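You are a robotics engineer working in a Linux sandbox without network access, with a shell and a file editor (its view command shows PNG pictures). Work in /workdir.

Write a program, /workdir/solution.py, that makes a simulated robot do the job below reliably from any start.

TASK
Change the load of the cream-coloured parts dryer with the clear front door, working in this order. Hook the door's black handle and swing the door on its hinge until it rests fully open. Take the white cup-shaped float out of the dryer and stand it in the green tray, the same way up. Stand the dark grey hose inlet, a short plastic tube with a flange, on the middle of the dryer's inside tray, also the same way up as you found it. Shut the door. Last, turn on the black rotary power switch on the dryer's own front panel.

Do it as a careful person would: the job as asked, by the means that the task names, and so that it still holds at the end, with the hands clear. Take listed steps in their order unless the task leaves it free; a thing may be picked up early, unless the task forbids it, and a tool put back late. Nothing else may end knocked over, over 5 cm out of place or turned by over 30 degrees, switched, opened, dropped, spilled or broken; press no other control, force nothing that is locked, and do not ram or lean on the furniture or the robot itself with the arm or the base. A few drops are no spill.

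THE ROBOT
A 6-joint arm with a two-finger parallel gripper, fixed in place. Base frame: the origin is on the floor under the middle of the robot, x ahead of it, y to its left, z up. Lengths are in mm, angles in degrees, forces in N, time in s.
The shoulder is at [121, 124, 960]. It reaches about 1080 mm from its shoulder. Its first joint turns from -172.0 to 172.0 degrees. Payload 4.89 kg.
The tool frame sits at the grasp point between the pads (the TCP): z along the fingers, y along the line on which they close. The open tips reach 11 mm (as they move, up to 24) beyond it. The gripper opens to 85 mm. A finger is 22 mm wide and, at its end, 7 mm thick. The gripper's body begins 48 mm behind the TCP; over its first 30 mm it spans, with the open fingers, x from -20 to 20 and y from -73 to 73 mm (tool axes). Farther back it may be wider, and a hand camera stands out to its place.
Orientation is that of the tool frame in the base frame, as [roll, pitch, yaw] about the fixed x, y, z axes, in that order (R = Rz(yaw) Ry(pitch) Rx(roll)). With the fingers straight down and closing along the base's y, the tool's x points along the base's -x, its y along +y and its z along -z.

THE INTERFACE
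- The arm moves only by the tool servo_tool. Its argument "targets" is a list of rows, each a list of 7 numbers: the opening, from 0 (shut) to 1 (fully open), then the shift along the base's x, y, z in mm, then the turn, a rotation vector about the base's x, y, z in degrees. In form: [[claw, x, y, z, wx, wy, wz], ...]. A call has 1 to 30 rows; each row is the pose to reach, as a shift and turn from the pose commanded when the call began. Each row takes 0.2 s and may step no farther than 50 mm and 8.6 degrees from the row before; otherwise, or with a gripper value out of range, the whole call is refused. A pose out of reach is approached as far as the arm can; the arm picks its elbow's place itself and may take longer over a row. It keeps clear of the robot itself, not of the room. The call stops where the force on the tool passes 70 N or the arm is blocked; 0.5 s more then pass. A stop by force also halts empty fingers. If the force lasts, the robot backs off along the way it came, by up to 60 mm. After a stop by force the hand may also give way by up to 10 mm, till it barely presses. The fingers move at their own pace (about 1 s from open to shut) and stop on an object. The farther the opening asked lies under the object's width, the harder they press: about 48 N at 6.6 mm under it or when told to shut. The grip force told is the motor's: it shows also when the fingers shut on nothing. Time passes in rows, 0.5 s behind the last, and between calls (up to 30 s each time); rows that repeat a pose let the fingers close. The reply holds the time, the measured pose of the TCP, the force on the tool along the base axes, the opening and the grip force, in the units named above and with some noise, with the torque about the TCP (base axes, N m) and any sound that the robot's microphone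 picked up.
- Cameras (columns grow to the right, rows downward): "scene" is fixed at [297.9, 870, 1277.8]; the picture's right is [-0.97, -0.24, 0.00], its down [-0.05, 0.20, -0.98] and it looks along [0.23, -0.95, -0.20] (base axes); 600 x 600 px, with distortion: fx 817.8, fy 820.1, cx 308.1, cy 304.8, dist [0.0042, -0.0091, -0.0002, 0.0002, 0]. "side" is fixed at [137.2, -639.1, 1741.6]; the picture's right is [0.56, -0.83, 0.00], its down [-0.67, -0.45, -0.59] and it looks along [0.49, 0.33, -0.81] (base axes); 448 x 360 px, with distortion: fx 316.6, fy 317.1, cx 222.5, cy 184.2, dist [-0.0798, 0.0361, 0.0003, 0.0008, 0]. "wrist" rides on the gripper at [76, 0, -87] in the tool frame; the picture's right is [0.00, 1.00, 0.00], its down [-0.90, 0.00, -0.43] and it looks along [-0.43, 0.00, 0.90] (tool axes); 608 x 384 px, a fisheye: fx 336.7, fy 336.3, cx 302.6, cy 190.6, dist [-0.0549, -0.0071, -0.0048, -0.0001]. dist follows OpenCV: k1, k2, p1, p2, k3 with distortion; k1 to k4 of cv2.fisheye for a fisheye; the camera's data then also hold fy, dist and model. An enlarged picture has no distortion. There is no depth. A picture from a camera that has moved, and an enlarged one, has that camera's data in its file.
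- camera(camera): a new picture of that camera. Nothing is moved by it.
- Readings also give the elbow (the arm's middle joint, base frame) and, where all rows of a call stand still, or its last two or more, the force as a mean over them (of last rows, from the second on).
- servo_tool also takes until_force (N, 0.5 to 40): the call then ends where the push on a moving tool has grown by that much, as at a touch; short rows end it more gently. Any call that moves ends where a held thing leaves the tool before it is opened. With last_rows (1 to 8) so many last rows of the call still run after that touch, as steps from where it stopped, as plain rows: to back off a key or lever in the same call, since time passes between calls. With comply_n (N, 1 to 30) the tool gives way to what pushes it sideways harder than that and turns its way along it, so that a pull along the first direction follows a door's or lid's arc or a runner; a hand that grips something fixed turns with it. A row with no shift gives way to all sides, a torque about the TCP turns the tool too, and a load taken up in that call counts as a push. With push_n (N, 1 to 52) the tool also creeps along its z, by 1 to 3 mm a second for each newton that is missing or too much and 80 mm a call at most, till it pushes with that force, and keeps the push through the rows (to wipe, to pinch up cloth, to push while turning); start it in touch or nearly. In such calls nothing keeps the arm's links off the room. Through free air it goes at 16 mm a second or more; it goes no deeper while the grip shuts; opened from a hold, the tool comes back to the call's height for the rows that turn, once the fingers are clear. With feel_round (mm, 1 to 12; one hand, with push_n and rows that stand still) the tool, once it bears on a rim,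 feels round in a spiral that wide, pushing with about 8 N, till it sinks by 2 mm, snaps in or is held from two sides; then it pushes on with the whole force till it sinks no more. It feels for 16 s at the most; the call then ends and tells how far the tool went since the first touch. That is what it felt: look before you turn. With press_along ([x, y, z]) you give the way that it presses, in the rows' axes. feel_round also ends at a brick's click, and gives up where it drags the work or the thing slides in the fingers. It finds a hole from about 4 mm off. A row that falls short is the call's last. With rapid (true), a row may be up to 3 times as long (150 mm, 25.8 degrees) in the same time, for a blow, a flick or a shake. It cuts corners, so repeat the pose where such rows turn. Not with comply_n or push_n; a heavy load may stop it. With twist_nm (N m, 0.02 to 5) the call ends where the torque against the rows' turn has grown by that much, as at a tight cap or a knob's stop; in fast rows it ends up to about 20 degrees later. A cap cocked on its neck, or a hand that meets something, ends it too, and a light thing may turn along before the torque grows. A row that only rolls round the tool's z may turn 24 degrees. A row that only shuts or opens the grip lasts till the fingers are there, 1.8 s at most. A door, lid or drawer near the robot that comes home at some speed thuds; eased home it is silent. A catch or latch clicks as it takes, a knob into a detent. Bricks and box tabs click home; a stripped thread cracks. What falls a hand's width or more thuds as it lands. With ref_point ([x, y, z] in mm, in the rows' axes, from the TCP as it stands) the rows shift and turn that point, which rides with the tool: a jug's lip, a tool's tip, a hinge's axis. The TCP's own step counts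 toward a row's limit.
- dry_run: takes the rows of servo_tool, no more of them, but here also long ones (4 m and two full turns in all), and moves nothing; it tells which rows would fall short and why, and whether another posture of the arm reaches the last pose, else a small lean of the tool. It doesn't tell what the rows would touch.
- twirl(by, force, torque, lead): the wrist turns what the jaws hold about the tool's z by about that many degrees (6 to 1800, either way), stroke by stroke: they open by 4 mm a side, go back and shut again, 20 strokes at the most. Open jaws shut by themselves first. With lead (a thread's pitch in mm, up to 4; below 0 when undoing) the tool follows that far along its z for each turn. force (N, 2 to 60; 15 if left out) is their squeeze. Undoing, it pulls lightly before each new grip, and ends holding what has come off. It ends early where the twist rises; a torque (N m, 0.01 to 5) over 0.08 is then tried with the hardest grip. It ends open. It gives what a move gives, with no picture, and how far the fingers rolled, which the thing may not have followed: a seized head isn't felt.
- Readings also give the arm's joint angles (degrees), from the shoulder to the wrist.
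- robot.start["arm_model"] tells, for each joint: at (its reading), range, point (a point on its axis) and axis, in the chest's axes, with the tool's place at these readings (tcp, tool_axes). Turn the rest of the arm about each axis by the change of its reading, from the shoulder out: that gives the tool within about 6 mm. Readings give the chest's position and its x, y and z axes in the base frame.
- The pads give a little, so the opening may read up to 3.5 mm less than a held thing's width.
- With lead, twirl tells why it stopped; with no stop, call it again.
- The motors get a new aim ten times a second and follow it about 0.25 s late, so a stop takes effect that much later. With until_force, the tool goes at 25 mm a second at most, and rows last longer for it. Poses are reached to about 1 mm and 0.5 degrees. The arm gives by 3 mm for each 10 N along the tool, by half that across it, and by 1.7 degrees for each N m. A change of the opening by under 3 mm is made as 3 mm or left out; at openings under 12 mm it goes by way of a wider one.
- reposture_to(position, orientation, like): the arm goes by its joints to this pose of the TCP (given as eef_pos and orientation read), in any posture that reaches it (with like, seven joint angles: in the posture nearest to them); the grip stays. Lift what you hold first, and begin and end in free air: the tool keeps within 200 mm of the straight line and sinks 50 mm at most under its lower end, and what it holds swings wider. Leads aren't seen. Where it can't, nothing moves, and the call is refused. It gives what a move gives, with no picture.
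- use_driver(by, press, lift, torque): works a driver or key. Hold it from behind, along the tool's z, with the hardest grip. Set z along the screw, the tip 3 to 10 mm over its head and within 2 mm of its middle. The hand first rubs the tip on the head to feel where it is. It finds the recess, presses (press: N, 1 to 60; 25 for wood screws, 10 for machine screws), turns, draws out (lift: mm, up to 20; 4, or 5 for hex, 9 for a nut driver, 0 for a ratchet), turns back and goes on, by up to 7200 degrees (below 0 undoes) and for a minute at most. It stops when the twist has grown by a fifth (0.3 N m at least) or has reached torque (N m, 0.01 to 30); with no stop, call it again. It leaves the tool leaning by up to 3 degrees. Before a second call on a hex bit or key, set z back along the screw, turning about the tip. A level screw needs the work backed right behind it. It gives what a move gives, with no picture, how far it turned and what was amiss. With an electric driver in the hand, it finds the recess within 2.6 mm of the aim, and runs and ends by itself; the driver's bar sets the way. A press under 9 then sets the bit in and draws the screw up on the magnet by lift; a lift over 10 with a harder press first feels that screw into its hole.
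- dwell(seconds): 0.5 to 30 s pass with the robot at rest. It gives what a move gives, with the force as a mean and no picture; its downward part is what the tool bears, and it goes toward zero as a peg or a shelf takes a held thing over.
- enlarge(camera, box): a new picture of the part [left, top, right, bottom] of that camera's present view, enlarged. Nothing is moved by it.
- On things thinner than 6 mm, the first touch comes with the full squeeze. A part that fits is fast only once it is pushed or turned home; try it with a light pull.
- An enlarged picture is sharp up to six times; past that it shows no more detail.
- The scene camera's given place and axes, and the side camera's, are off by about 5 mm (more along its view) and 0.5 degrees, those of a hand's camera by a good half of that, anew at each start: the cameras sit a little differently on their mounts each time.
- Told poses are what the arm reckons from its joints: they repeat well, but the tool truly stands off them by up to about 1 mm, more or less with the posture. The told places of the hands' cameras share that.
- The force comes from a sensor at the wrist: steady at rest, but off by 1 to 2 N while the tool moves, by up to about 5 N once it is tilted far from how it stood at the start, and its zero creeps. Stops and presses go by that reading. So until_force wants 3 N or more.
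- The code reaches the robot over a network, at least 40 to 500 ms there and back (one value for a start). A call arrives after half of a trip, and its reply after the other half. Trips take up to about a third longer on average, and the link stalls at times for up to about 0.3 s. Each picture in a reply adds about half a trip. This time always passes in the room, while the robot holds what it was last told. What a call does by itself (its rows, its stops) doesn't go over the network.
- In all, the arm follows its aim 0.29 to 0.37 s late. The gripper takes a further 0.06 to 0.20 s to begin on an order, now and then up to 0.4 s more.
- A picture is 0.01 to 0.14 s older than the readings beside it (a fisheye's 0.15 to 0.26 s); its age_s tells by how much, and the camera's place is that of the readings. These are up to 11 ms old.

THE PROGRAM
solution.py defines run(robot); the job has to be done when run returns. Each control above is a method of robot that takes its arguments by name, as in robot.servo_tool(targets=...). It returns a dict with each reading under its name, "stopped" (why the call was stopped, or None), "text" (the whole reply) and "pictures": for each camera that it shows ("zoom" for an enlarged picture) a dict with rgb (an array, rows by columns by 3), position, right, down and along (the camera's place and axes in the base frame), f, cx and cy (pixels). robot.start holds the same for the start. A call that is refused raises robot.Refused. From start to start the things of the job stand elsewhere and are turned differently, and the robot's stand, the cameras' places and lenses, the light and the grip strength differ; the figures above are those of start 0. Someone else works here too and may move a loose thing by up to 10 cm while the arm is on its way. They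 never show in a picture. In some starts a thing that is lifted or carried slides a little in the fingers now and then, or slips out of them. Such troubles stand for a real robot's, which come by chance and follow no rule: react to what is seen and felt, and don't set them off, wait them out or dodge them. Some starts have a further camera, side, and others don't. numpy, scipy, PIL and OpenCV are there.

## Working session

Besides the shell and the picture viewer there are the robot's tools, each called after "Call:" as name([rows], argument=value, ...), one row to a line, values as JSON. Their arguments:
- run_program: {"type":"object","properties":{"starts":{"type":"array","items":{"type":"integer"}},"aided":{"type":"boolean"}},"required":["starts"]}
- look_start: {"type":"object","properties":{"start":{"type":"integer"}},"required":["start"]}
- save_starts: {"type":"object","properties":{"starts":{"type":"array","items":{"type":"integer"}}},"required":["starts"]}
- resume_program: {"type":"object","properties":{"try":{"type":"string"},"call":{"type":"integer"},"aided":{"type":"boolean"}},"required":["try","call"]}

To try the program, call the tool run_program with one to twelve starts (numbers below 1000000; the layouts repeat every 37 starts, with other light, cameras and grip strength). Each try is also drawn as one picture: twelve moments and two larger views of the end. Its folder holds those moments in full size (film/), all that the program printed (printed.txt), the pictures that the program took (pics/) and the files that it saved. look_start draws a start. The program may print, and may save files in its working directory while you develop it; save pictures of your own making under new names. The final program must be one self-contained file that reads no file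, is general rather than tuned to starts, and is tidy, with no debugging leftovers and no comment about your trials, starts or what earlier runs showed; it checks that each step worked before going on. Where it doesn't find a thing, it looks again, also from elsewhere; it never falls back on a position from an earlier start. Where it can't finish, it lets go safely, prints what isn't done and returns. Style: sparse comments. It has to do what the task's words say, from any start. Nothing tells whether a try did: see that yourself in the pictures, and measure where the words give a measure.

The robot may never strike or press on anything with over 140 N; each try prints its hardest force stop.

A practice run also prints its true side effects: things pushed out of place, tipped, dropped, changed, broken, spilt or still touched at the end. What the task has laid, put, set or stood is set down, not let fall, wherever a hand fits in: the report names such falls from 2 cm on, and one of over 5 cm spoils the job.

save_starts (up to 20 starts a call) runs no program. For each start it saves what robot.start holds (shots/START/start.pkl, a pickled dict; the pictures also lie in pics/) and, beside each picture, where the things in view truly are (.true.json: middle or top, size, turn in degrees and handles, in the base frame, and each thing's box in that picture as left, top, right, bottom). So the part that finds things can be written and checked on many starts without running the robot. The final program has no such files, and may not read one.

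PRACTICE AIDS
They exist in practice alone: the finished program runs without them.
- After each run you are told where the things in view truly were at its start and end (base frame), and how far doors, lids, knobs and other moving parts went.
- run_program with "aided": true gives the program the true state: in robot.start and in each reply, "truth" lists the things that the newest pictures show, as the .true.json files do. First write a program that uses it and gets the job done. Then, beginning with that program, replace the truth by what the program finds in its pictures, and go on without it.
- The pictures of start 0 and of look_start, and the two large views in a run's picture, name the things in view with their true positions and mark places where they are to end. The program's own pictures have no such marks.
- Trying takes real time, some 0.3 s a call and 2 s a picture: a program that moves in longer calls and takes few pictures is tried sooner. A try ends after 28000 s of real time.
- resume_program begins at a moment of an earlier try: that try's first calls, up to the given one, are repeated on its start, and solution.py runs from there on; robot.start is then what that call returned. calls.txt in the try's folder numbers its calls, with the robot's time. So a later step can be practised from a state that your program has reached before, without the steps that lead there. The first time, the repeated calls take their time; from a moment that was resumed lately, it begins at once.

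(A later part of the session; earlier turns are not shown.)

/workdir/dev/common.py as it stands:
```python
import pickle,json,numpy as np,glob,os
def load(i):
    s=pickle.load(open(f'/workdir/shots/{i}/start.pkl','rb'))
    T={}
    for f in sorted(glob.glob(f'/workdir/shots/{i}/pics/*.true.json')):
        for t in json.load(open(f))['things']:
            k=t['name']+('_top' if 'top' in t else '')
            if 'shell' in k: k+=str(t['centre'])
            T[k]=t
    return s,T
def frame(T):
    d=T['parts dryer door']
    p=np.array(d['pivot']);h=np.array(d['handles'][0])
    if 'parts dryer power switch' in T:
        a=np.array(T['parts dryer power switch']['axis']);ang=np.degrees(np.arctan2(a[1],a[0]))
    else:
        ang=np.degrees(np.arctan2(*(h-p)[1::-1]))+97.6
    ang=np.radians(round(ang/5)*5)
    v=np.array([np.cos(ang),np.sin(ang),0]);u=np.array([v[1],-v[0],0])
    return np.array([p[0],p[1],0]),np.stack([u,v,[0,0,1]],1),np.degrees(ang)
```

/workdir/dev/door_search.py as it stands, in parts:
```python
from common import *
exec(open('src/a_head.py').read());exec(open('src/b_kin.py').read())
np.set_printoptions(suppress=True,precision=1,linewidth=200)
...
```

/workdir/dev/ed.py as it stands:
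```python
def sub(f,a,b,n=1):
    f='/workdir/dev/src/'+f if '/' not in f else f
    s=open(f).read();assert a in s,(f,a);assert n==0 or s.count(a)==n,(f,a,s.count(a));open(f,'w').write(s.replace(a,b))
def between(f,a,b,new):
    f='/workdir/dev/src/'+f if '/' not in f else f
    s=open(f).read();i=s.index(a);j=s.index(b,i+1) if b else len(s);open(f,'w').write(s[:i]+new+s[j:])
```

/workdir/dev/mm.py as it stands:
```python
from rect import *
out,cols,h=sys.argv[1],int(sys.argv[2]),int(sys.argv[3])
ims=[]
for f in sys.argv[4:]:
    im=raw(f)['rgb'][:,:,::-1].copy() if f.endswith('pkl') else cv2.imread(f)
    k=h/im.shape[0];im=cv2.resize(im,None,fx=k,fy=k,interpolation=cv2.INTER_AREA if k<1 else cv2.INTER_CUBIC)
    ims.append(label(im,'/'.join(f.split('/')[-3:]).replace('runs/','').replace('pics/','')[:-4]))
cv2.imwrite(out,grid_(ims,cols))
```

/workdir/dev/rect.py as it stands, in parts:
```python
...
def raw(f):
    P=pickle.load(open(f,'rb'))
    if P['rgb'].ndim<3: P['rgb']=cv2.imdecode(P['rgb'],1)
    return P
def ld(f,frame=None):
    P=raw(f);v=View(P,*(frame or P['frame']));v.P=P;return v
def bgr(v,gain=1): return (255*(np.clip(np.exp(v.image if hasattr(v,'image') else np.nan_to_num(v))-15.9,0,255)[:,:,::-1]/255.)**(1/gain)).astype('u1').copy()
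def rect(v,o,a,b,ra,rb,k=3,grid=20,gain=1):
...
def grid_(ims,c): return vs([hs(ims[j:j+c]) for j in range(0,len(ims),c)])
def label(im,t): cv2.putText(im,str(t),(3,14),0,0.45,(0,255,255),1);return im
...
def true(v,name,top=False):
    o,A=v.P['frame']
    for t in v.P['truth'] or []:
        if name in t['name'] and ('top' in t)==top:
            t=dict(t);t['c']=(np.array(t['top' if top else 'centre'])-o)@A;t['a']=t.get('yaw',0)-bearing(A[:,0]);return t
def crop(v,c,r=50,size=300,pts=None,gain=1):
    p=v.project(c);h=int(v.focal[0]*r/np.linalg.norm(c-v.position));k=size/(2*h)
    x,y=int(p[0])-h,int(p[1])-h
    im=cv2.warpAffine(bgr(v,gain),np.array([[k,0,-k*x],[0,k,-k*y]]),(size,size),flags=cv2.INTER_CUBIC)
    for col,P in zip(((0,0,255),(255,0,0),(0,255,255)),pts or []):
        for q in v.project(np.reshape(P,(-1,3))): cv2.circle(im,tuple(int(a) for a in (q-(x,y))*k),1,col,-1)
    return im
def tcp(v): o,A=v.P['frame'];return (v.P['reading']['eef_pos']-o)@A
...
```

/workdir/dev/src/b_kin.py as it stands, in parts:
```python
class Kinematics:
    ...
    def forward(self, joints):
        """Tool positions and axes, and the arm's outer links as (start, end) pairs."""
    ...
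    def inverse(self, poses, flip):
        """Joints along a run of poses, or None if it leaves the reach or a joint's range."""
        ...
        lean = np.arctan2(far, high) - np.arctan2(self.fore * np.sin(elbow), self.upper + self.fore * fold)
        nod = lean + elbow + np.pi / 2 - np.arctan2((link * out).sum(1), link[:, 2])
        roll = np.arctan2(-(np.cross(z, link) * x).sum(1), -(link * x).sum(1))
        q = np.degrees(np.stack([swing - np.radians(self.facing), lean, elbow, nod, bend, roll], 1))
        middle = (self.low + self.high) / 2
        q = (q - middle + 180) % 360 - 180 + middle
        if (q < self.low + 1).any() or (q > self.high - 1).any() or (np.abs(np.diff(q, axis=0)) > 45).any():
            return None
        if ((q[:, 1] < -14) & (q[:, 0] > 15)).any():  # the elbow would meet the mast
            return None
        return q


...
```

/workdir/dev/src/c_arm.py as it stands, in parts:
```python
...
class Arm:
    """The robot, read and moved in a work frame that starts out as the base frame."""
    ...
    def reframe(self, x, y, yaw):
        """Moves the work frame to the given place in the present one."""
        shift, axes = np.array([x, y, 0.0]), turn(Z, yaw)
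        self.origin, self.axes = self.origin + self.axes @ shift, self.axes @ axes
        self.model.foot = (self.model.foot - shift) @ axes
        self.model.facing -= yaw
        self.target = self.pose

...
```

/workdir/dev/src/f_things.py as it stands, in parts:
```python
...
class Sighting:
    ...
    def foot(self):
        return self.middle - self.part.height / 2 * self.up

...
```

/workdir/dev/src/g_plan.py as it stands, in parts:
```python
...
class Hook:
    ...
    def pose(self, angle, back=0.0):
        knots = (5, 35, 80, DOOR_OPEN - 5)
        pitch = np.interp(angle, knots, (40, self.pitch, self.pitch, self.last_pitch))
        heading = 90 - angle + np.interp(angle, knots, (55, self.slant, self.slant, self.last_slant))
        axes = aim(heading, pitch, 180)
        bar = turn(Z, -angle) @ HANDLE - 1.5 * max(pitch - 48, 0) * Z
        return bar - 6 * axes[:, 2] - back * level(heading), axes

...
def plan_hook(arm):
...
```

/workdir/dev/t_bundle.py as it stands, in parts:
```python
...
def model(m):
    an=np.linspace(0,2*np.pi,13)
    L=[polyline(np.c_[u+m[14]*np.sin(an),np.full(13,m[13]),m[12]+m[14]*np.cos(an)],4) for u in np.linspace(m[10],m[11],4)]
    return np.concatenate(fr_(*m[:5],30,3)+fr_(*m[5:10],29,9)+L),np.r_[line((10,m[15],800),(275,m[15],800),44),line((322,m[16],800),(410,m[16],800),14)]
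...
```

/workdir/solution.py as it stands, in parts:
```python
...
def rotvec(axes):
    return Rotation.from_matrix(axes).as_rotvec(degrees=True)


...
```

```bash
cd /workdir/dev; head -20 ../runs/008_start7/printed.txt | cut -c1-220; cat > t.py <<'E'
from common import *
from rect import *
class Fake:
    def __init__(s,st): s.start=st
for i in range(37):
    s,T=load(i);o,F,ang=frame(T);arm=Arm(Fake(s));arm.reframe(o[0],o[1],ang-90)
    print(i,arm.model.foot.round(),round(arm.model.facing),s['joint angles'][0],s['arm_model']['range'][0])
E
python t.py; grep -h -o "q \[.*" ../runs/0*/printed.txt | grep -v "q \[[^]]*\] *$" | cut -c1-200 | grep -v -i -e touch -e heard -e "left the tool"| head -30
```

```text
#1 servo 20  t 5.1 [323.1 -73.2 971.9] F [-1.3 -2.5 -0.9] M [0.25, -0.11, -0.3] w 28.4 0.1 q [-3, 21, 100, 107, 42, -110]  
#2 camera {'camera': 'wrist'}
door 0.0
#3 servo 13 {'until_force': 8} t 9.1 [273.5 -38.9 971.5] F [-1.3 -2.3 -0.4] M [0.22, -0.13, -0.28] w 28.4 0.1 q [3, 22, 101, 115, 40, -101]  
#4 servo 3  t 10.8 [273.2 -38.7 971.4] F [-1.4 -2.5 -0.4] M [0.23, -0.13, -0.3] w 15.2 0.1 q [3, 22, 101, 115, 40, -101]  
#5 servo 12  t 14.2 [268.1 -66.4 972.3] F [-1.6 -2.5 -1.1] M [0.26, -0.11, -0.35] w 15.5 0.1 q [2, 17, 110, 124, 41, -93]  
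#6 servo 30  t 21.1 [ -57.6 -270.   969.7] F [-0.5 -0.1 -0.7] M [0.07, -0.11, 0.0] w 15.2 0.0 q [72, 0, 132, 150, 126, 62]  
#7 servo 4  t 22.8 [-112.  -253.1  972.4] F [-0.1 -0.   0.4] M [-0.01, -0.01, 0.02] w 15.2 0.1 q [79, 8, 123, 140, 134, 77]  
#8 servo 15 {'until_force': 6} t 26.1 [-130.5 -243.   972.3] F [ 0.6 -0.5  0.5] M [-0.06, -0.09, -0.05] w 15.5 1.0 q [81, 11, 116, 131, 135, 85] stopped in row 12: the force on the tool changed by as much as was asked; t
#9 servo 1  t 27.2 [-130.3 -244.3  972.2] F [-0.4 -0.   0.6] M [0.01, -0.01, 0.01] w 15.2 0.0 q [81, 11, 117, 132, 134, 85]  
#10 servo 3  t 28.9 [-130.2 -244.4  972.2] F [-0.4  0.1  0.7] M [0.0, -0.01, 0.0] w 28.4 0.1 q [81, 11, 117, 132, 135, 85]  
#11 servo 8  t 31.4 [-174.5 -282.7  972.2] F [-0.4  0.5  0.6] M [-0.04, 0.02, -0.03] w 28.4 0.1 q [88, 11, 114, 124, 135, 93]  
#12 camera {'camera': 'wrist'}
door 110.0
#13 servo 30  t 38.9 [ 344.3 -173.9 1100.8] F [-0.4 -0.1  0. ] M [0.0, -0.07, 0.01] w 85.1 0.0 q [5, 0, 98, 106, 84, 110]  
#14 servo 9  t 41.6 [ 519.9 -259.6 1099.7] F [-0.8 -1.3 -0.9] M [0.23, -0.11, -0.04] w 85.1 0.1 q [-22, 0, 103, 112, 67, 115]  
#15 camera {'camera': 'wrist'}
#16 servo 18  t 46.6 [139.7 -40.3 925.5] F [-1.3 -1.2 -0.5] M [0.15, -0.15, -0.13] w 84.8 0.1 q [26, 30, 130, 219, 74, 170]  
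#17 camera {'camera': 'wrist'}
TRUE float [123.7 133.6 862. ] tilt 0 rel [-16.  173.9 -63.5]
0 [ 398. -771.  960.] 135 -26.3 [-170.0, 170.0]
1 [ 397. -721.  960.] 135 -11.9 [-170.0, 170.0]
2 [ 398. -721.  960.] 135 -97.4 [-170.0, 170.0]
3 [ 397. -672.  960.] 135 -65.2 [-170.0, 170.0]
4 [ 440. -704.  960.] 90 -46.7 [-170.0, 170.0]
5 [ 448. -671.  960.] 135 -22.4 [-170.0, 170.0]
6 [ 398. -772.  960.] 135 -62.2 [-170.0, 170.0]
7 [ 133. -672.  960.] 45 7.2 [-170.0, 170.0]
8 [ 490. -704.  960.] 90 14.5 [-170.0, 170.0]
9 [ 247. -672.  960.] 135 -106.6 [-170.0, 170.0]
10 [ 348. -672.  960.] 135 -71.8 [-170.0, 170.0]
11 [ 397. -672.  960.] 135 -26.5 [-170.0, 170.0]
12 [ 440. -754.  960.] 90 -45.8 [-170.0, 170.0]
13 [ 348. -721.  960.] 135 -49.7 [-170.0, 170.0]
14 [ 440. -704.  960.] 90 -33.8 [-170.0, 170.0]
15 [ 348. -721.  960.] 135 -45.5 [-170.0, 170.0]
16 [ 347. -771.  960.] 135 -12.4 [-170.0, 170.0]
17 [ 448. -722.  960.] 135 -45.7 [-170.0, 170.0]
18 [ 397. -721.  960.] 135 -89.4 [-170.0, 170.0]
19 [ 398. -772.  960.] 135 -90.0 [-170.0, 170.0]
20 [ 398. -771.  960.] 135 -9.0 [-170.0, 170.0]
21 [ 390. -754.  960.] 90 -51.7 [-170.0, 170.0]
22 [ 440. -704.  960.] 90 42.0 [-170.0, 170.0]
23 [ 448. -722.  960.] 135 -94.3 [-170.0, 170.0]
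24 [ 490. -754.  960.] 90 -39.8 [-170.0, 170.0]
25 [ 397. -721.  960.] 135 -102.6 [-170.0, 170.0]
26 [ 448. -722.  960.] 135 -25.0 [-170.0, 170.0]
27 [ 347. -771.  960.] 135 -23.8 [-170.0, 170.0]
28 [ 490. -654.  960.] 90 -33.6 [-170.0, 170.0]
29 [ 440. -704.  960.] 90 -14.9 [-170.0, 170.0]
30 [ 397. -672.  960.] 135 -34.4 [-170.0, 170.0]
31 [ -68. -672.  960.] 45 -20.2 [-170.0, 170.0]
32 [  90. -654.  960.] 90 7.7 [-170.0, 170.0]
33 [ 347. -772.  960.] 135 -27.8 [-170.0, 170.0]
34 [ 348. -672.  960.] 135 -82.9 [-170.0, 170.0]
35 [ 348. -672.  960.] 135 -74.4 [-170.0, 170.0]
36 [ 397. -672.  960.] 135 -14.7 [-170.0, 170.0]
q [-82.9, -7.7, 0.0, 90.0, 82.4, 90.0, -82.8] None {} ['scene', 'wrist', 'side']
q [-80.2, -9.1, 0.0, 105.9, 96.8, 90.0, -175.6] None {'out of reach, approached as far as the arm can': 'row 13 (row 13: joint 6 at its end (1 is at the shoulder); short by 4.0 mm and 4.0 degrees)', "
q [-80.0, -9.0, 0.0, 107.4, 98.4, 90.0, -96.2] None {"joints allow a turn about the tool's z of": [270.0, -70.0]} []
q [-80.0, -9.0, 0.0, 107.4, 98.4, 90.0, -96.2] None {'mean force': [-0.2, 0.1, 0.29], "joints allow a turn about the tool's z of": [270.0, -70.0]} []
q [-80.0, -9.0, 0.0, 107.4, 98.4, 90.0, -96.2] None {'mean force': [-0.2, 0.06, 0.29], "joints allow a turn about the tool's z of": [270.0, -70.0]} []
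q [-68.0, -26.3, 0.0, 135.4, 137.0, 78.7, -20.2] None {"joints allow a turn about the tool's z of": [190.0, -150.0]} []
q [-41.6, -19.7, 0.0, 141.9, 166.9, 92.7, 2.5] None {"joints allow a turn about the tool's z of": [170.0, -170.0]} []
q [-44, -25, 159, 172, 59, -34]  {'out of reach, approached as far as the arm can': "row 5 (row 5: the arm would meet the robot's body; short by 8.0 mm and 2.0 degrees)"}
q [-44, -25, 159, 171, 58, -34]  {'out of reach, approached as far as the arm can': "row 1 (row 1: the arm would meet the robot's body; short by 25.0 mm and 5.0 degrees)"}
q [-43, -25, 159, 172, 59, -33]  {'out of reach, approached as far as the arm can': "row 2 (row 2: the arm would meet the robot's body; short by 4.0 mm and 1.0 degrees)"}
q [-43, -25, 159, 172, 59, -33]  {'out of reach, approached as far as the arm can': "row 1 (row 1: the arm would meet the robot's body; short by 3.0 mm and 1.0 degrees)"}
q [-43, -25, 159, 172, 59, -33]  {'out of reach, approached as far as the arm can': "row 1 (row 1: the arm would meet the robot's body; short by 3.0 mm and 1.0 degrees)"}
q [-43, -25, 159, 172, 59, -33]  {'out of reach, approached as far as the arm can': "row 1 (row 1: the arm would meet the robot's body; short by 3.0 mm and 1.0 degrees)"}
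q [-43, -25, 159, 172, 59, -33]  {'out of reach, approached as far as the arm can': "row 1 (row 1: the arm would meet the robot's body; short by 3.0 mm and 1.0 degrees)"}
q [-43, -25, 159, 172, 59, -33]  {'out of reach, approached as far as the arm can': "row 1 (row 1: the arm would meet the robot's body; short by 8.0 mm and 1.0 degrees)"}
q [-39, -6, 146, 184, 61, -24] stopped in row 4: the force on the tool passed its limit at 98 N (the readings are from after the stop); the commanded pose is now the measured one {'stops so far': '1, 
q [33, 6, 123, 135, 135, 81] stopped in row 12: the force on the tool changed by as much as was asked; the commanded pose now lies on the row's line, as far along as the tool got {'stopped in row 12':
q [6, 41, 67, 96, 134, 106] stopped in row 12: the force on the tool changed by as much as was asked; the commanded pose now lies on the row's line, as far along as the tool got {'stopped in row 12': 
q [-71, 36, 124, 202, 115, -156] stopped in row 11: the force on the tool changed by as much as was asked; the commanded pose now lies on the row's line, as far along as the tool got {'stopped in row 
q [-40, 48, 84, 179, 79, 170] stopped in row 12: the force on the tool changed by as much as was asked; the commanded pose now lies on the row's line, as far along as the tool got {'stopped in row 12'
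q [6, 40, 67, 96, 134, 106] stopped in row 12: the force on the tool changed by as much as was asked; the commanded pose now lies on the row's line, as far along as the tool got {'stopped in row 12': 
q [-66, 26, 129, 164, 43, 103] stopped in row 12: the force on the tool changed by as much as was asked; the commanded pose now lies on the row's line, as far along as the tool got {'stopped in row 12
q [-40, 48, 84, 179, 79, 170] stopped in row 11: the force on the tool changed by as much as was asked; the commanded pose now lies on the row's line, as far along as the tool got {'stopped in row 11'
q [8, 47, 55, 89, 133, 109] stopped in row 12: the force on the tool changed by as much as was asked; the commanded pose now lies on the row's line, as far along as the tool got {'stopped in row 12': 
q [-39, 33, 115, 164, 136, -111] stopped in row 10: the force on the tool changed by as much as was asked; the commanded pose now lies on the row's line, as far along as the tool got {'stopped in row 
q [-30, 50, 78, 175, 101, -170] stopped in row 6: the force on the tool changed by as much as was asked; the commanded pose now lies on the row's line, as far along as the tool got {'stopped in row 6'
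q [9, 37, 72, 95, 133, 110] stopped in row 12: the force on the tool changed by as much as was asked; the commanded pose now lies on the row's line, as far along as the tool got {'stopped in row 12': 
q [-35, 30, 145, 215, 118, -151] stopped in row 11: the force on the tool changed by as much as was asked; the commanded pose now lies on the row's line, as far along as the tool got {'stopped in row 
q [6, 32, 82, 102, 134, 107] stopped in row 12: the force on the tool changed by as much as was asked; the commanded pose now lies on the row's line, as far along as the tool got {'stopped in row 12':
q [-69, 35, 143, 225, 64, 158] stopped in row 12: the force on the tool changed by as much as was asked; the commanded pose now lies on the row's line, as far along as the tool got {'stopped in row 12
```

```bash
cd /workdir/dev; cat > t.py <<'E'
from common import *
from rect import *
import rect
src=open('src/b_kin.py').read().replace('(q[:, 1] < -14)','(q[:, 1] < -94)')
exec(src,rect.__dict__)
class Fake:
    def __init__(s,st): s.start=st
for i in (7,31,32,9):
    s,T=load(i);o,F,ang=frame(T);arm=Arm(Fake(s));arm.reframe(o[0],o[1],ang-90)
    h=plan_hook(arm);q=arm.model.inverse([h.pose(a) for a in range(0,111,10)]+[h.pose(113,60)],1)
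    print(i,h);print(q.round().T)
    print(arm.origin+arm.model.forward(q)[2][0][0]@arm.axes.T)
E
python t.py; grep -l "robot's body" ../runs/*/printed.txt; ls -lt ../runs | head; ls ../runs/015_start31
```

```text
7 Hook(pitch=56, slant=45, last_pitch=45, last_slant=60)
[[   3.    1.    2.    6.   11.   19.   31.   45.   58.   68.   76.   81.   88.]
 [  22.   13.    4.   -3.   -9.  -14.  -15.  -13.   -8.   -3.    4.   11.   14.]
 [ 101.  115.  127.  135.  142.  146.  148.  145.  140.  135.  128.  117.  110.]
 [ 115.  131.  146.  155.  160.  164.  166.  164.  156.  152.  146.  132.  118.]
 [  40.   43.   50.   60.   69.   78.   90.  104.  114.  123.  131.  135.  135.]
 [-101.  -86.  -68.  -50.  -34.  -18.    0.   21.   42.   56.   69.   84.   99.]]
[[ 218.4   15.7 1354. ]
 [ 156.4    9.2 1373.8]
 [  91.2    8.3 1383.7]
 [  37.5    5.  1384.3]
 [  -7.7   -5.7 1379.5]
 [ -39.2  -25.7 1372.4]
 [ -39.9  -50.7 1369.9]
 [ -12.4  -61.8 1374.1]
 [  21.1  -48.  1380.4]
 [  45.4  -17.4 1384.3]
 [  59.5   27.3 1384.1]
 [  65.8   79.2 1377.5]
 [  56.6  104.6 1371.9]]
31 Hook(pitch=56, slant=45, last_pitch=45, last_slant=45)
[[  -9.  -12.  -13.  -13.  -12.  -10.   -5.    4.   17.   34.   48.   58.   67.]
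 [  36.   26.   16.    8.    1.   -6.  -13.  -17.  -17.  -13.   -6.    1.    3.]
 [  75.   93.  107.  119.  129.  138.  144.  148.  149.  147.  141.  131.  125.]
 [  90.  108.  126.  139.  148.  155.  161.  164.  165.  168.  161.  144.  127.]
 [  44.   44.   48.   55.   60.   65.   71.   81.   94.  110.  125.  134.  135.]
 [-118. -105.  -87.  -71.  -57.  -45.  -31.  -14.    6.   27.   50.   73.   91.]]
[[ 308.1  -31.5 1303.8]
 [ 243.9  -31.2 1342.1]
 [ 178.4  -20.5 1367.8]
 [ 122.6   -7.1 1380.5]
 [  69.7    5.  1385. ]
 [  16.4   14.8 1382.6]
 [ -32.    15.7 1374.8]
 [ -62.7   -1.  1367.1]
 [ -59.6  -29.7 1366.9]
 [ -21.7  -45.8 1374.7]
 [  25.5  -28.3 1382.8]
 [  57.5    9.  1385.1]
 [  62.5   24.1 1384.5]]
32 Hook(pitch=56, slant=45, last_pitch=45, last_slant=60)
[[ -46.  -49.  -49.  -46.  -42.  -36.  -25.  -10.    5.   17.   27.   33.   41.]
 [  22.   13.    4.   -4.  -11.  -18.  -21.  -19.  -14.   -9.   -2.    6.    9.]
 [  99.  113.  126.  135.  142.  148.  151.  150.  145.  141.  134.  124.  117.]
 [ 108.  125.  139.  150.  155.  160.  163.  164.  158.  156.  150.  137.  122.]
 [  41.   43.   49.   58.   66.   73.   84.   98.  111.  121.  130.  135.  135.]
 [-107.  -93.  -75.  -58.  -42.  -27.   -8.   13.   35.   50.   63.   80.   95.]]
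[[ 177.4 -111.8 1352.8]
 [ 129.5  -68.1 1373.7]
 [  83.9  -16.6 1384. ]
 [  44.2   26.8 1383.8]
 [   3.    61.6 1376.6]
 [ -40.5   82.7 1364.6]
 [ -73.9   70.8 1357.1]
 [ -76.    31.1 1361.5]
 [ -44.8   -2.1 1371.8]
 [  -2.4  -12.1 1380.2]
 [  45.7    0.7 1384.7]
 [  91.7   28.7 1382.8]
 [ 104.8   48.  1379.9]]
9 Hook(pitch=56, slant=55, last_pitch=45, last_slant=60)
[[-78. -78. -76. -71. -64. -54. -41. -28. -17.  -9.  -3.   0.   6.]
 [ 18.  10.   2.  -4.  -9. -11. -10.  -6.  -1.   6.  13.  21.  26.]
 [110. 122. 131. 137. 142. 145. 144. 140. 133. 125. 114. 101.  91.]
 [131. 145. 153. 158. 162. 167. 168. 163. 154. 146. 133. 117. 103.]
 [ 40.  44.  52.  62.  72.  82.  95. 107. 116. 126. 132. 135. 133.]
 [-86. -73. -59. -45. -29. -11.   8.  28.  47.  64.  81.  97. 109.]]
[[  95.1 -126.6 1364.4]
 [  82.4  -72.  1378.5]
 [  70.9  -14.  1384.9]
 [  57.2   30.  1384.2]
 [  38.2   60.2 1380.4]
 [  18.    69.2 1377.4]
 [   9.9   52.5 1379. ]
 [  24.2   26.8 1382.8]
 [  56.9    8.4 1385.1]
 [ 102.2    0.7 1383.1]
 [ 154.4    2.6 1374.6]
 [ 210.4    7.2 1357.7]
 [ 242.7   25.5 1343.2]]
../runs/004_start32/printed.txt
../runs/008_start10/printed.txt
../runs/008_start9/printed.txt
../runs/009_start10/printed.txt
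../runs/010_start10/printed.txt
total 136
drwxr-xr-x 4 agent agent 4096 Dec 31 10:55 015_start19
drwxr-xr-x 4 agent agent 4096 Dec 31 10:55 015_start1
drwxr-xr-x 4 agent agent 4096 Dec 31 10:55 015_start16
drwxr-xr-x 4 agent agent 4096 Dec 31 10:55 015_start31
drwxr-xr-x 4 agent agent 4096 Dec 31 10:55 015_start14
drwxr-xr-x 4 agent agent 4096 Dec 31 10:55 015_start15
drwxr-xr-x 4 agent agent 4096 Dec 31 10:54 015_start18
drwxr-xr-x 4 agent agent 4096 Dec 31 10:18 014_start7
drwxr-xr-x 4 agent agent 4096 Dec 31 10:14 013_start6
calls.txt
film
film.png
p003_wrist.pkl
p006_wrist.pkl
p009_wrist.pkl
p012_wrist.pkl
p016_wrist.pkl
p021_wrist.pkl
pics
printed.txt
solution.py
```

```bash
cd /workdir/dev; cat > e5.py <<'E'
def run(robot):
    try: run_(robot)
    finally: print(" "*2500)
def run_(robot):
    arm=Arm(robot);q0=arm.joints;p0,r0=arm.pose
    for q1 in range(-150,151,10):
        a=np.array([q1,10,100,110,90,0.]);b=np.array([q1,-30,140,110,90,0.])
        Q=np.r_[np.linspace(q0,a,10)[1:],np.linspace(a,b,21)[1:]]
        P,R,_=arm.model.forward(Q)
        rows=[[1,*(p-p0),*rotvec(r@r0.T)] for p,r in zip(P,R)]
        try:
            r=robot.dry_run(targets=np.array(rows).tolist());print(q1,r['text'][:330].replace('\n',' | '))
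        except robot.Refused as e: print(q1,'refused',e)
E
cat src/*.py dbg.py e5.py > ../solution.py
```

```text
(no output)
```

Call:
run_program(starts=[7], aided=true)

```text
start 7: the program ran to its end; ended at 9 s after 31 calls; force stops 0; side effects: none; picture: runs/016_start7/film.png
truly, at the start (base frame, mm): parts dryer door middle [548.0, 470.0, 968.0], turned to 0.0 degrees (shut 0.0, open 110.0); unwelded float middle [623.0, 576.0, 888.0], turned 118.0 degrees; washing bench good tray top [760.0, 57.0, 808.0], turned -53.0 degrees; hose inlet middle [786.0, -177.0, 821.0], turned 152.0 degrees; parts dryer tray top [615.0, 544.0, 862.0], turned -45.0 degrees; parts dryer power switch middle [673.0, 339.0, 936.0], turned to 0.0 degrees (shut 0.0, open 90.0); parts dryer start button middle [730.0, 289.0, 936.0], slid to -0.0 (shut 0.0, open 4.0); wet washed fan shell middle [553.0, 140.0, 809.0], turned -43.0 degrees; wet washed fan shell middle [479.0, 214.0, 809.0], turned -43.0 degrees; washing bench good tray middle [760.0, 57.0, 825.0], turned -53.0 degrees
truly, at the end (base frame, mm): parts dryer door middle [548.0, 470.0, 968.0], turned to 0.0 degrees (shut 0.0, open 110.0); unwelded float middle [623.0, 576.0, 888.0], turned 118.0 degrees; washing bench good tray top [760.0, 57.0, 808.0], turned -53.0 degrees; hose inlet middle [786.0, -177.0, 821.0], turned 152.0 degrees; parts dryer tray top [615.0, 544.0, 862.0], turned -45.0 degrees; parts dryer power switch middle [673.0, 339.0, 936.0], turned to 0.0 degrees (shut 0.0, open 90.0); parts dryer start button middle [730.0, 289.0, 936.0], slid to -0.0 (shut 0.0, open 4.0); wet washed fan shell middle [553.0, 140.0, 809.0], turned -43.0 degrees; wet washed fan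 shell middle [479.0, 214.0, 809.0], turned -43.0 degrees; washing bench good tray middle [760.0, 57.0, 825.0], turned -53.0 degrees
truly, parts that move: parts dryer door turns from 0 (shut) to 110 (open) degrees: 0 at the start, 0 to 0 on the way, 0 at the end; parts dryer power switch turns from 0 (shut) to 90 (open) degrees: 0 at the start, 0 to 0 on the way, 0 at the end; parts dryer start button slides from 0 (shut) to 4 (open) mm: -0 at the start, -0 to -0 on the way, -0 at the end
```

```bash
cd /workdir; cut -c1-260 runs/016_start7/printed.txt
```

```text
-150 would fall short: row 7, 8, 9, 10, 11, 12, 13, 14, 15, 16, 17, 18, 19, 20, 21, 22, 23, 24, 25, 26, 27, 28, 29 (row 7: the arm would meet the robot's body; short by 7.0 mm and 1.0 degrees; no clear posture reaches the last pose from here)
-140 would fall short: row 8, 9, 10, 11, 12, 13, 14, 15, 16, 17, 18, 19, 20, 21, 22, 23, 24, 25, 26, 27, 28, 29 (row 8: the arm would meet the robot's body; short by 91.0 mm and 9.0 degrees; no clear posture reaches the last pose from here; it does with the to
-130 would fall short: row 8, 9, 10, 11, 12, 13, 14, 15, 16, 17, 18, 19, 20, 21, 22, 23, 24, 25, 26, 27, 28, 29 (row 8: the arm would meet the robot's body; short by 3.0 mm and 0.0 degrees; no clear posture reaches the last pose from here; it does with the too
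-120 would fall short: row 9, 10, 11, 12, 13, 14, 15, 16, 17, 18, 19, 20, 21, 22, 23, 24, 25, 26, 27, 28, 29 (row 9: the arm would meet the robot's body; short by 56.0 mm and 5.0 degrees; no clear posture reaches the last pose from here; it does with the tool 
-110 would fall short: row 18, 19, 20, 21, 22, 23, 24, 25, 26, 27, 28, 29 (row 18: the arm would meet the robot's body; short by 9.0 mm and 0.0 degrees; another posture of the arm reaches the last pose)
-100 every row is in reach
-90 every row is in reach
-80 every row is in reach
-70 every row is in reach
-60 every row is in reach
-50 every row is in reach
-40 every row is in reach
-30 every row is in reach
-20 every row is in reach
-10 every row is in reach
0 every row is in reach
10 every row is in reach
20 every row is in reach
30 every row is in reach
40 would fall short: row 24, 25, 26, 27, 28, 29 (row 24: the arm would meet the robot's body; short by 8.0 mm and 0.0 degrees; no clear posture reaches the last pose from here; it does with the tool turned by [1.0, 15.0, 0.0] degrees about the base axes)
50 would fall short: row 23, 24, 25, 26, 27, 28, 29 (row 23: the arm would meet the robot's body; short by 11.0 mm and 0.0 degrees; no clear posture reaches the last pose from here; it does with the tool turned by [-19.0, -23.0, 0.0] degrees about the base axe
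60 would fall short: row 23, 24, 25, 26, 27, 28, 29 (row 23: the arm would meet the robot's body; short by 15.0 mm and 0.0 degrees; no clear posture reaches the last pose from here; it does with the tool turned by [-29.0, -8.0, 0.0] degrees about the base axes
70 would fall short: row 23, 24, 25, 26, 27, 28, 29 (row 23: the arm would meet the robot's body; short by 15.0 mm and 0.0 degrees; no clear posture reaches the last pose from here; it does with the tool turned by [-27.0, -13.0, 0.0] degrees about the base axe
80 would fall short: row 21, 22, 23, 24, 25, 26, 27, 28, 29 (row 21: the arm would meet the robot's body; short by 10.0 mm and 0.0 degrees; no clear posture reaches the last pose from here; it does with the tool turned by [-25.0, -17.0, 0.0] degrees about the 
90 would fall short: row 20, 21, 22, 23, 24, 25, 26, 27, 28, 29 (row 20: the arm would meet the robot's body; short by 18.0 mm and 0.0 degrees; no clear posture reaches the last pose from here; it does with the tool turned by [-30.0, 0.0, 0.0] degrees about th
100 would fall short: row 18, 19, 20, 21, 22, 23, 24, 25, 26, 27, 28, 29 (row 18: the arm would meet the robot's body; short by 16.0 mm and 0.0 degrees; no clear posture reaches the last pose from here)
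110 would fall short: row 16, 17, 18, 19, 20, 21, 22, 23, 24, 25, 26, 27, 28, 29 (row 16: the arm would meet the robot's body; short by 15.0 mm and 0.0 degrees; no clear posture reaches the last pose from here)
120 would fall short: row 14, 15, 16, 17, 18, 19, 20, 21, 22, 23, 24, 25, 26, 27, 28, 29 (row 14: the arm would meet the robot's body; short by 16.0 mm and 0.0 degrees; no clear posture reaches the last pose from here; it does with the tool turned by [-7.0, 13
130 would fall short: row 9, 10, 11, 12, 13, 14, 15, 16, 17, 18, 19, 20, 21, 22, 23, 24, 25, 26, 27, 28, 29 (row 9: the arm would meet the robot's body; short by 57.0 mm and 6.0 degrees; no clear posture reaches the last pose from here; it does with the tool t
140 would fall short: row 8, 9, 10, 11, 12, 13, 14, 15, 16, 17, 18, 19, 20, 21, 22, 23, 24, 25, 26, 27, 28, 29 (row 8: the arm would meet the robot's body; short by 10.0 mm and 1.0 degrees; no clear posture reaches the last pose from here; it does with the too
150 would fall short: row 8, 9, 10, 11, 12, 13, 14, 15, 16, 17, 18, 19, 20, 21, 22, 23, 24, 25, 26, 27, 28, 29 (row 8: the arm would meet the robot's body; short by 99.0 mm and 10.0 degrees; no clear posture reaches the last pose from here; it does with the to
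                                                                                                                                                                                                                                                                    
```

```bash
cd /workdir/dev; cat > t.py <<'E'
from ed import *
sub('b_kin.py','''        if ((q[:, 1] < -14) & (q[:, 0] > 15)).any():  # the elbow would meet the mast
            return None
''','''        if (q[:, 1] < np.interp(q[:, 0], (25, 34, 50, 70, 104), (-30, -18, -15, -14.5, -3))).any():
            return None  # the elbow would meet the mast
''')
E
python t.py; time python plan_test.py
```

```text
0 [ 398. -771.] hook 44 55 45 60 el 129 g 10 0.4s | p42 h105 g13 j6 171 -> h90 g16 off6 el131 2.9s | p42 h120 g19 j6 117 -> h110 g18 off6 el113 0.2s
1 [ 397. -721.] hook 44 55 45 60 el 135 g 10 0.5s | p42 h85 g17 j6 -167 -> h30 g16 off6 el125 0.5s | p38 h60 g6 j6 165 -> h110 g20 off8 el122 0.6s
2 [ 398. -721.] hook 44 55 45 60 el 135 g 10 0.4s | p42 h115 g17 j6 161 -> h150 g16 off6 el129 0.8s | p42 h80 g24 j6 169 -> h110 g18 off6 el121 0.2s
3 [ 397. -672.] hook 44 55 45 60 el 142 g 10 0.4s | p42 h85 g17 j6 -164 -> h60 g15 off6 el145 0.6s | p42 h0 g17 j6 -98 -> h85 g20 off6 el119 0.3s
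4 [ 440. -704.] hook 44 55 45 60 el 134 g 10 0.5s | p46 h90 g6 j6 -168 -> h50 g14 off19 el133 3.5s | p42 h80 g17 j6 149 -> h110 g18 off6 el121 1.0s
5 [ 448. -671.] hook 44 55 45 60 el 138 g 10 0.4s | p42 h90 g17 j6 -163 -> h0 g16 off6 el123 0.5s | p42 h120 g20 j6 104 -> h110 g18 off6 el126 0.9s
6 [ 398. -772.] hook 44 55 45 60 el 129 g 10 0.4s | p42 h85 g17 j6 -167 -> h50 g15 off6 el132 0.7s | p42 h10 g15 j6 -135 -> h85 g20 off6 el104 0.2s
7 [ 133. -672.] hook 56 45 45 60 el 148 g 9 0.4s | p38 h95 g18 j6 162 -> h80 g11 off8 el115 2.2s | p42 h80 g31 j6 114 -> h95 g20 off6 el134 0.2s
8 [ 490. -704.] hook 44 55 54 60 el 130 g 11 0.3s | p42 h90 g12 j6 -165 -> h30 g17 off6 el123 2.9s | p42 h20 g31 j6 -151 -> h90 g20 off6 el108 0.3s
9 [ 247. -672.] hook 56 55 45 60 el 145 g 9 0.5s | p42 h75 g11 j6 -165 -> h0 g17 off6 el124 1.8s | p46 h10 g3 j6 -156 -> h80 g9 off5 el126 0.3s
10 [ 348. -672.] hook 44 55 45 60 el 146 g 10 0.5s | p38 h105 g14 j6 169 -> h100 g12 off8 el144 2.4s | p42 h-10 g15 j6 -94 -> h80 g20 off6 el120 0.2s
11 [ 397. -672.] hook 44 55 45 60 el 142 g 10 0.6s | p38 h110 g19 j6 167 -> h90 g11 off8 el143 2.6s | p42 h170 g31 j6 34 -> h110 g18 off6 el129 0.7s
12 [ 440. -754.] hook 44 55 45 60 el 128 g 10 0.4s | p42 h115 g17 j6 165 -> h90 g16 off6 el139 0.8s | p42 h20 g31 j6 -166 -> h85 g20 off6 el103 0.2s
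13 [ 348. -721.] hook 44 55 45 60 el 139 g 10 0.5s | p38 h110 g16 j6 163 -> h90 g10 off8 el141 2.7s | p42 h110 g16 j6 122 -> h110 g18 off6 el123 0.3s
14 [ 440. -704.] hook 44 55 45 60 el 134 g 10 0.4s | p42 h90 g10 j6 -168 -> h0 g5 off6 el121 2.8s | p42 h100 g15 j6 123 -> h110 g18 off6 el121 1.4s
15 [ 348. -721.] hook 44 55 45 60 el 139 g 10 0.5s | p42 h80 g17 j6 -164 -> h-0 g17 off6 el104 0.7s | p42 h170 g31 j6 35 -> h110 g18 off6 el123 1.2s
16 [ 347. -771.] hook 44 55 45 60 el 132 g 10 0.5s | p38 h85 g16 j6 -169 -> h10 g11 off8 el106 2.2s | p42 h120 g19 j6 119 -> h110 g18 off6 el115 0.2s
17 [ 448. -722.] hook 44 55 45 60 el 131 g 10 0.3s | p38 h90 g19 j6 -166 -> h20 g11 off8 el118 2.6s | p42 h170 g31 j6 35 -> h110 g18 off6 el118 0.8s
18 [ 397. -721.] hook 44 55 45 60 el 135 g 10 0.5s | p38 h85 g16 j6 -166 -> h70 g2 off8 el144 1.9s | p42 h110 g18 j6 129 -> h110 g18 off6 el121 0.2s
19 [ 398. -772.] hook 44 55 45 60 el 129 g 10 0.4s | p38 h85 g18 j6 -165 -> h-10 g11 off8 el84 2.2s | p42 h50 g15 j6 -168 -> h85 g20 off6 el104 0.2s
20 [ 398. -771.] hook 44 55 45 60 el 129 g 10 0.4s | p42 h85 g17 j6 -164 -> h30 g17 off6 el112 0.7s | p42 h120 g18 j6 124 -> h110 g18 off6 el113 0.2s
21 [ 390. -754.] hook 44 55 45 60 el 132 g 10 0.5s | p38 h110 g7 j6 166 -> h110 g11 off8 el143 2.8s | p42 h100 g22 j6 111 -> h110 g18 off6 el116 0.3s
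22 [ 440. -704.] hook 44 55 45 60 el 134 g 10 0.4s | p38 h85 g16 j6 -163 -> h80 g10 off8 el129 2.0s | p42 h20 g31 j6 -136 -> h85 g20 off6 el110 0.2s
23 [ 448. -722.] hook 44 55 45 60 el 132 g 10 0.3s | p42 h90 g17 j6 -165 -> h0 g17 off6 el122 0.5s | p42 h160 g31 j6 45 -> h110 g18 off6 el118 0.9s
24 [ 490. -754.] hook 44 55 60 60 el 124 g 7 0.2s | p42 h90 g17 j6 -166 -> h-10 g14 off6 el95 0.7s | p42 h40 g31 j6 -169 -> h90 g20 off6 el101 0.3s
25 [ 397. -721.] hook 44 55 45 60 el 135 g 10 0.5s | p42 h85 g17 j6 -163 -> h-0 g17 off6 el112 0.6s | p46 h10 g9 j6 -152 -> h85 g10 off5 el110 0.7s
26 [ 448. -722.] hook 44 55 45 60 el 132 g 10 0.3s | p42 h90 g17 j6 -165 -> h20 g16 off6 el115 0.7s | p42 h30 g31 j6 -170 -> h90 g20 off6 el110 0.2s
27 [ 347. -771.] hook 44 55 45 60 el 132 g 10 0.6s | p38 h85 g13 j6 -167 -> h30 g11 off8 el116 1.8s | p42 h60 g31 j6 164 -> h110 g18 off6 el115 0.2s
28 [ 490. -654.] hook 44 55 54 60 el 136 g 11 0.4s | p38 h90 g19 j6 -162 -> h10 g11 off8 el128 2.7s | p42 h120 g20 j6 75 -> h115 g8 off6 el127 1.0s
29 [ 440. -704.] hook 44 55 45 60 el 134 g 10 0.5s | p42 h115 g17 j6 165 -> h160 g16 off6 el125 0.7s | p42 h140 g31 j6 62 -> h110 g18 off6 el121 1.1s
30 [ 397. -672.] hook 44 55 45 60 el 142 g 10 0.6s | p38 h85 g19 j6 -165 -> h10 g11 off8 el110 3.0s | p42 h170 g30 j6 37 -> h110 g18 off6 el129 0.9s
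31 [ -68. -672.] hook 56 45 45 45 el 149 g 9 0.4s | p46 h80 g16 j6 161 -> h140 g17 off5 el71 2.4s | p42 h40 g31 j6 163 -> h80 g20 off6 el130 0.2s
32 [  90. -654.] hook 56 45 45 60 el 151 g 9 0.3s | p38 h90 g19 j6 161 -> h80 g11 off8 el108 2.1s | p42 h90 g31 j6 96 -> h90 g20 off6 el136 0.2s
33 [ 347. -772.] hook 44 55 45 60 el 132 g 10 0.5s | p42 h105 g17 j6 168 -> h80 g16 off6 el138 0.7s | p42 h20 g31 j6 -164 -> h80 g20 off6 el105 0.2s
34 [ 348. -672.] hook 44 55 45 60 el 146 g 10 0.5s | p46 h80 g16 j6 -161 -> h60 g14 off7 el145 3.0s | p42 h140 g18 j6 73 -> h110 g18 off6 el131 0.2s
35 [ 348. -672.] hook 44 55 45 60 el 146 g 10 0.5s | p38 h80 g18 j6 -162 -> h-10 g11 off8 el122 2.0s | p46 h20 g14 j6 -168 -> h85 g10 off5 el122 0.7s
36 [ 397. -672.] hook 44 55 45 60 el 142 g 10 0.5s | p38 h85 g19 j6 -166 -> h10 g11 off8 el112 2.7s | p42 h110 g21 j6 133 -> h110 g18 off6 el129 0.2s
real	2m4.792s
user	2m0.074s
sys	0m0.307s
```

```bash
cd /workdir/dev; cat > t.py <<'E'
from rect import *
ims=[]
for f in sorted(glob.glob('/workdir/runs/0*/p*wrist.pkl')):
    P=raw(f)
    for t in P['truth'] or []:
        if t['name'] in('unwelded float','hose inlet') and t['tilt']>8:
            v=ld(f);t=true(v,t['name']);print(f[14:],t['name'],t['c'],t['tilt'],t['foot_top_z'],t['size'],round(t['a']),tcp(v))
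            ims.append(label(crop(v,t['c'],70,260),f[14:-10]))
cv2.imwrite('v.jpg',grid_(ims[:20],5))
E
python t.py
```

```text
005_start32/p035_wrist.pkl unwelded float [ 199. -199.  826.] 180 [800.0, 852.0] [58.0, 58.0, 52.0] 48 [214.2 -98.7 911.2]
006_start2/p060_wrist.pkl hose inlet [166.2  37.5 891. ] 104 [856.0, 926.0] [61.0, 70.0, 42.0] 294 [165.4  39.  915.4]
006_start3/p056_wrist.pkl hose inlet [ 169.  -184.6  828. ] 108 [785.0, 871.0] [61.0, 70.0, 42.0] -11 [139.1  84.1 906. ]
008_start32/p041_wrist.pkl hose inlet [ 879. -370.  664.] 132 [620.0, 709.0] [61.0, 70.0, 42.0] 88 [ 862.4 -281.7  907. ]
008_start32/p046_wrist.pkl hose inlet [1216. -275.   25.] 106 [-25.0, 74.0] [61.0, 70.0, 42.0] 186 [ 520.  -260.1 1099.8]
```

View /workdir/dev/v.jpg

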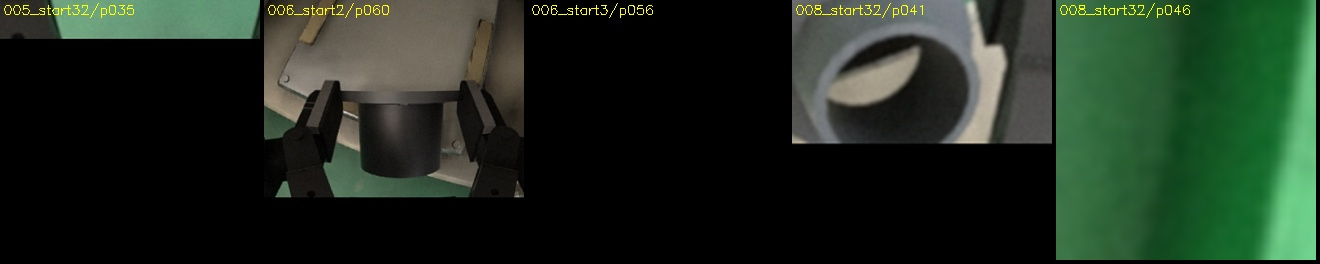

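```bash
cd /workdir/dev; cat > t.py <<'E'
from rect import *
ims=[]
for R in ('008_start4','008_start5','008_start7','008_start9','008_start12','008_start32'):
    for f in sorted(glob.glob(f'/workdir/runs/{R}/p*wrist.pkl')):
        v=ld(f)
        if abs(tcp(v)[0]-520)<3: ims.append(label(bgr(v),f[14:]));break
cv2.imwrite('v2.jpg',grid_(ims,2))
E
python t.py
```

```text
(no output)
```

View /workdir/dev/v2.jpg

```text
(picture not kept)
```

```bash
cd /workdir/dev; for r in 008_start4 008_start5 008_start12; do ls ../runs/$r/*.pkl | tail -3; done; ls ../runs/006_start26/*.pkl | tail -4;  ls ../runs/006_start1/*.pkl | tail -4; python mm.py v.jpg 3 300 $(ls ../runs/006_start26/*wrist.pkl | tail -3) $(ls ../runs/008_start4/*wrist.pkl | tail -3); tail -34 ../runs/006_start26/printed.txt | cut -c1-230
```

```text
../runs/008_start4/p045_wrist.pkl
../runs/008_start4/p047_wrist.pkl
../runs/008_start4/p052_wrist.pkl
../runs/008_start5/p048_wrist.pkl
../runs/008_start5/p050_wrist.pkl
../runs/008_start5/p055_wrist.pkl
../runs/008_start12/p052_wrist.pkl
../runs/008_start12/p054_wrist.pkl
../runs/008_start12/p059_wrist.pkl
../runs/006_start26/p080_wrist.pkl
../runs/006_start26/p084_wrist.pkl
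../runs/006_start26/p096_wrist.pkl
../runs/006_start26/p098_wrist.pkl
../runs/006_start1/p048_wrist.pkl
../runs/006_start1/p051_wrist.pkl
../runs/006_start1/p053_wrist.pkl
../runs/006_start1/p055_wrist.pkl
#67 servo 12 {'until_force': 8} t 167.6 [-130.2 -244.   971.9] F [-0.6  0.8  1.7] M [-0.18, 0.02, -0.18] w 27.9 0.0 q [8, 46, 57, 90, 134, 108]  
#68 servo 3  t 169.3 [-130.3 -244.   972. ] F [-0.4  0.8  1.5] M [-0.18, 0.04, -0.18] w 15.2 0.0 q [8, 46, 57, 90, 134, 108]  
#69 servo 30  t 176.2 [ 242.5 -133.5  972.3] F [0.5 0.2 0.3] M [-0.08, 0.02, 0.04] w 15.2 0.2 q [-49, 14, 126, 181, 63, -28]  
#70 servo 5  t 178.2 [268.8 -66.7 971.9] F [ 1.  -0.3 -0.1] M [0.0, 0.1, 0.03] w 15.2 0.1 q [-55, 22, 114, 166, 49, -48]  
#71 servo 7  t 180.5 [270.9 -57.8 972. ] F [ 1.  0. -0.] M [-0.03, 0.08, 0.04] w 15.2 0.0 q [-56, 23, 112, 163, 48, -50]  
#72 servo 5  t 182.4 [271.8 -53.2 971.7] F [ 1.  -0.1 -0.1] M [-0.02, 0.06, 0.02] w 15.2 0.1 q [-56, 23, 110, 162, 47, -52]  
#73 servo 5  t 184.3 [272.8 -49.1 971.6] F [ 0.  -2.6  0.2] M [-0.04, 0.04, 0.0] w 15.6 1.0 q [-56, 24, 109, 160, 47, -53]  
#74 servo 5  t 186.3 [273.2 -46.5 971.7] F [ -1.1 -11.5  -0.2] M [-0.24, 0.17, 0.14] w 16.3 6.0 q [-56, 24, 108, 158, 46, -55]  
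#75 servo 5  t 188.2 [273.  -44.2 971.5] F [ -3.  -20.    0.7] M [-0.19, 0.12, 0.16] w 17.3 9.2 q [-56, 24, 107, 157, 45, -56]  
#76 servo 5  t 190.2 [273.4 -39.9 971.6] F [ -4.  -24.8   0.1] M [-0.12, 0.11, 0.18] w 17.7 11.3 q [-56, 25, 106, 155, 45, -58]  
#77 servo 3  t 191.7 [273.  -40.7 971.6] F [-3.3 -6.   0.2] M [-0.13, 0.17, 0.08] w 16.0 3.5 q [-56, 25, 107, 157, 45, -56]  
#78 servo 3  t 194.4 [272.9 -40.9 971.6] F [ 0.7 -0.1 -0.2] M [-0.01, 0.07, 0.03] w 28.3 0.0 q [-56, 25, 107, 157, 45, -56]  {'heard': 'click'}
#79 servo 8  t 197.0 [324.5 -70.5 971.9] F [ 0.8  0.8 -0.1] M [-0.12, 0.09, 0.12] w 28.3 0.0 q [-62, 20, 112, 153, 44, -64]  
#80 camera {'camera': 'wrist'}
door -0.0
#81 servo 11  t 200.8 [ 219.8 -190.8 1080.9] F [ 0.9  0.5 -1.4] M [0.01, 0.26, 0.07] w 24.3 0.0 q [-61, 4, 121, 121, 16, -53]  
#82 repos 0  t 202.5 [ 184.  -193.7 1145.6] F [ 0.8 -0.  -1.1] M [0.02, 0.13, -0.04] w 24.3 0.1 q [-57, 5, 124, 97, -16, -37]  
#83 servo 25  t 208.5 [325.8 -92.  935.8] F [1.4 0.1 2.2] M [-0.34, -0.03, 0.05] w 24.3 0.1 q [-47, 22, 123, 54, -89, 0]  
#84 camera {'camera': 'wrist'}
#85 servo 15 {'until_force': 6} t 212.9 [326.4 -20.9 936.2] F [ 1.4 -0.   1.7] M [-0.27, -0.04, 0.04] w 24.3 0.1 q [-47, 28, 111, 50, -88, 0]  
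#86 servo 3  t 215.0 [326.1 -20.4 936. ] F [1.3 0.8 2.1] M [0.23, -0.06, 0.05] w 10.1 47.7 q [-47, 28, 111, 50, -88, 0]  
#87 servo 7  t 217.3 [326.  -20.4 936.1] F [ 1.8 -0.3  1.8] M [-0.18, -0.05, 0.26] w 10.1 47.4 q [-46, 28, 111, 50, -88, 20]  
#88 servo 7  t 219.7 [325.9 -20.3 936.2] F [ 1.5 -0.5  2.2] M [-0.4, -0.04, -0.15] w 10.1 47.8 q [-46, 28, 111, 50, -89, 45]  
#89 servo 8  t 222.2 [325.8 -20.4 936.2] F [ 1.3 -0.2  2.1] M [-0.5, -0.05, 0.51] w 10.1 47.5 q [-46, 28, 111, 50, -89, 70]  
#90 servo 5  t 224.1 [325.8 -20.4 936.3] F [ 1.2 -0.2  2. ] M [-0.36, -0.05, 0.55] w 10.1 48.4 q [-46, 28, 111, 49, -89, 85]  
#91 servo 3  t 225.7 [325.8 -20.4 936.3] F [1.7 0.  2.1] M [-0.33, -0.06, -0.26] w 10.1 47.7 q [-46, 28, 111, 49, -89, 90]  {'heard': 'click'}
#92 servo 3  t 227.2 [325.8 -20.4 936.3] F [ 1.8 -0.   2.1] M [-0.39, -1.31, 0.31] w 10.8 47.4 q [-46, 28, 111, 49, -89, 92]  
#93 servo 3  t 228.7 [325.8 -20.3 936.3] F [ 1.4 -0.2  1.8] M [-0.44, -0.1, 0.15] w 10.1 47.9 q [-46, 28, 111, 49, -89, 90]  
#94 servo 3  t 230.4 [325.7 -20.4 936.3] F [ 1.5 -0.3  1.7] M [-0.29, -0.02, 0.07] w 23.6 0.0 q [-46, 28, 111, 49, -89, 90]  
#95 servo 8  t 233.0 [326.4 -91.2 935.5] F [1.3 0.5 1.9] M [-0.29, -0.02, 0.01] w 23.6 0.1 q [-47, 22, 123, 54, -88, 90]  
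#96 camera {'camera': 'wrist'}
#97 servo 12  t 236.8 [ 325.4 -141.1  935.9] F [1.9 0.2 1.8] M [-0.28, -0.02, 0.12] w 23.6 0.0 q [-47, 17, 130, 57, -88, 0]  
#98 camera {'camera': 'wrist'}
                                                                                                                                                                                                                                      
```

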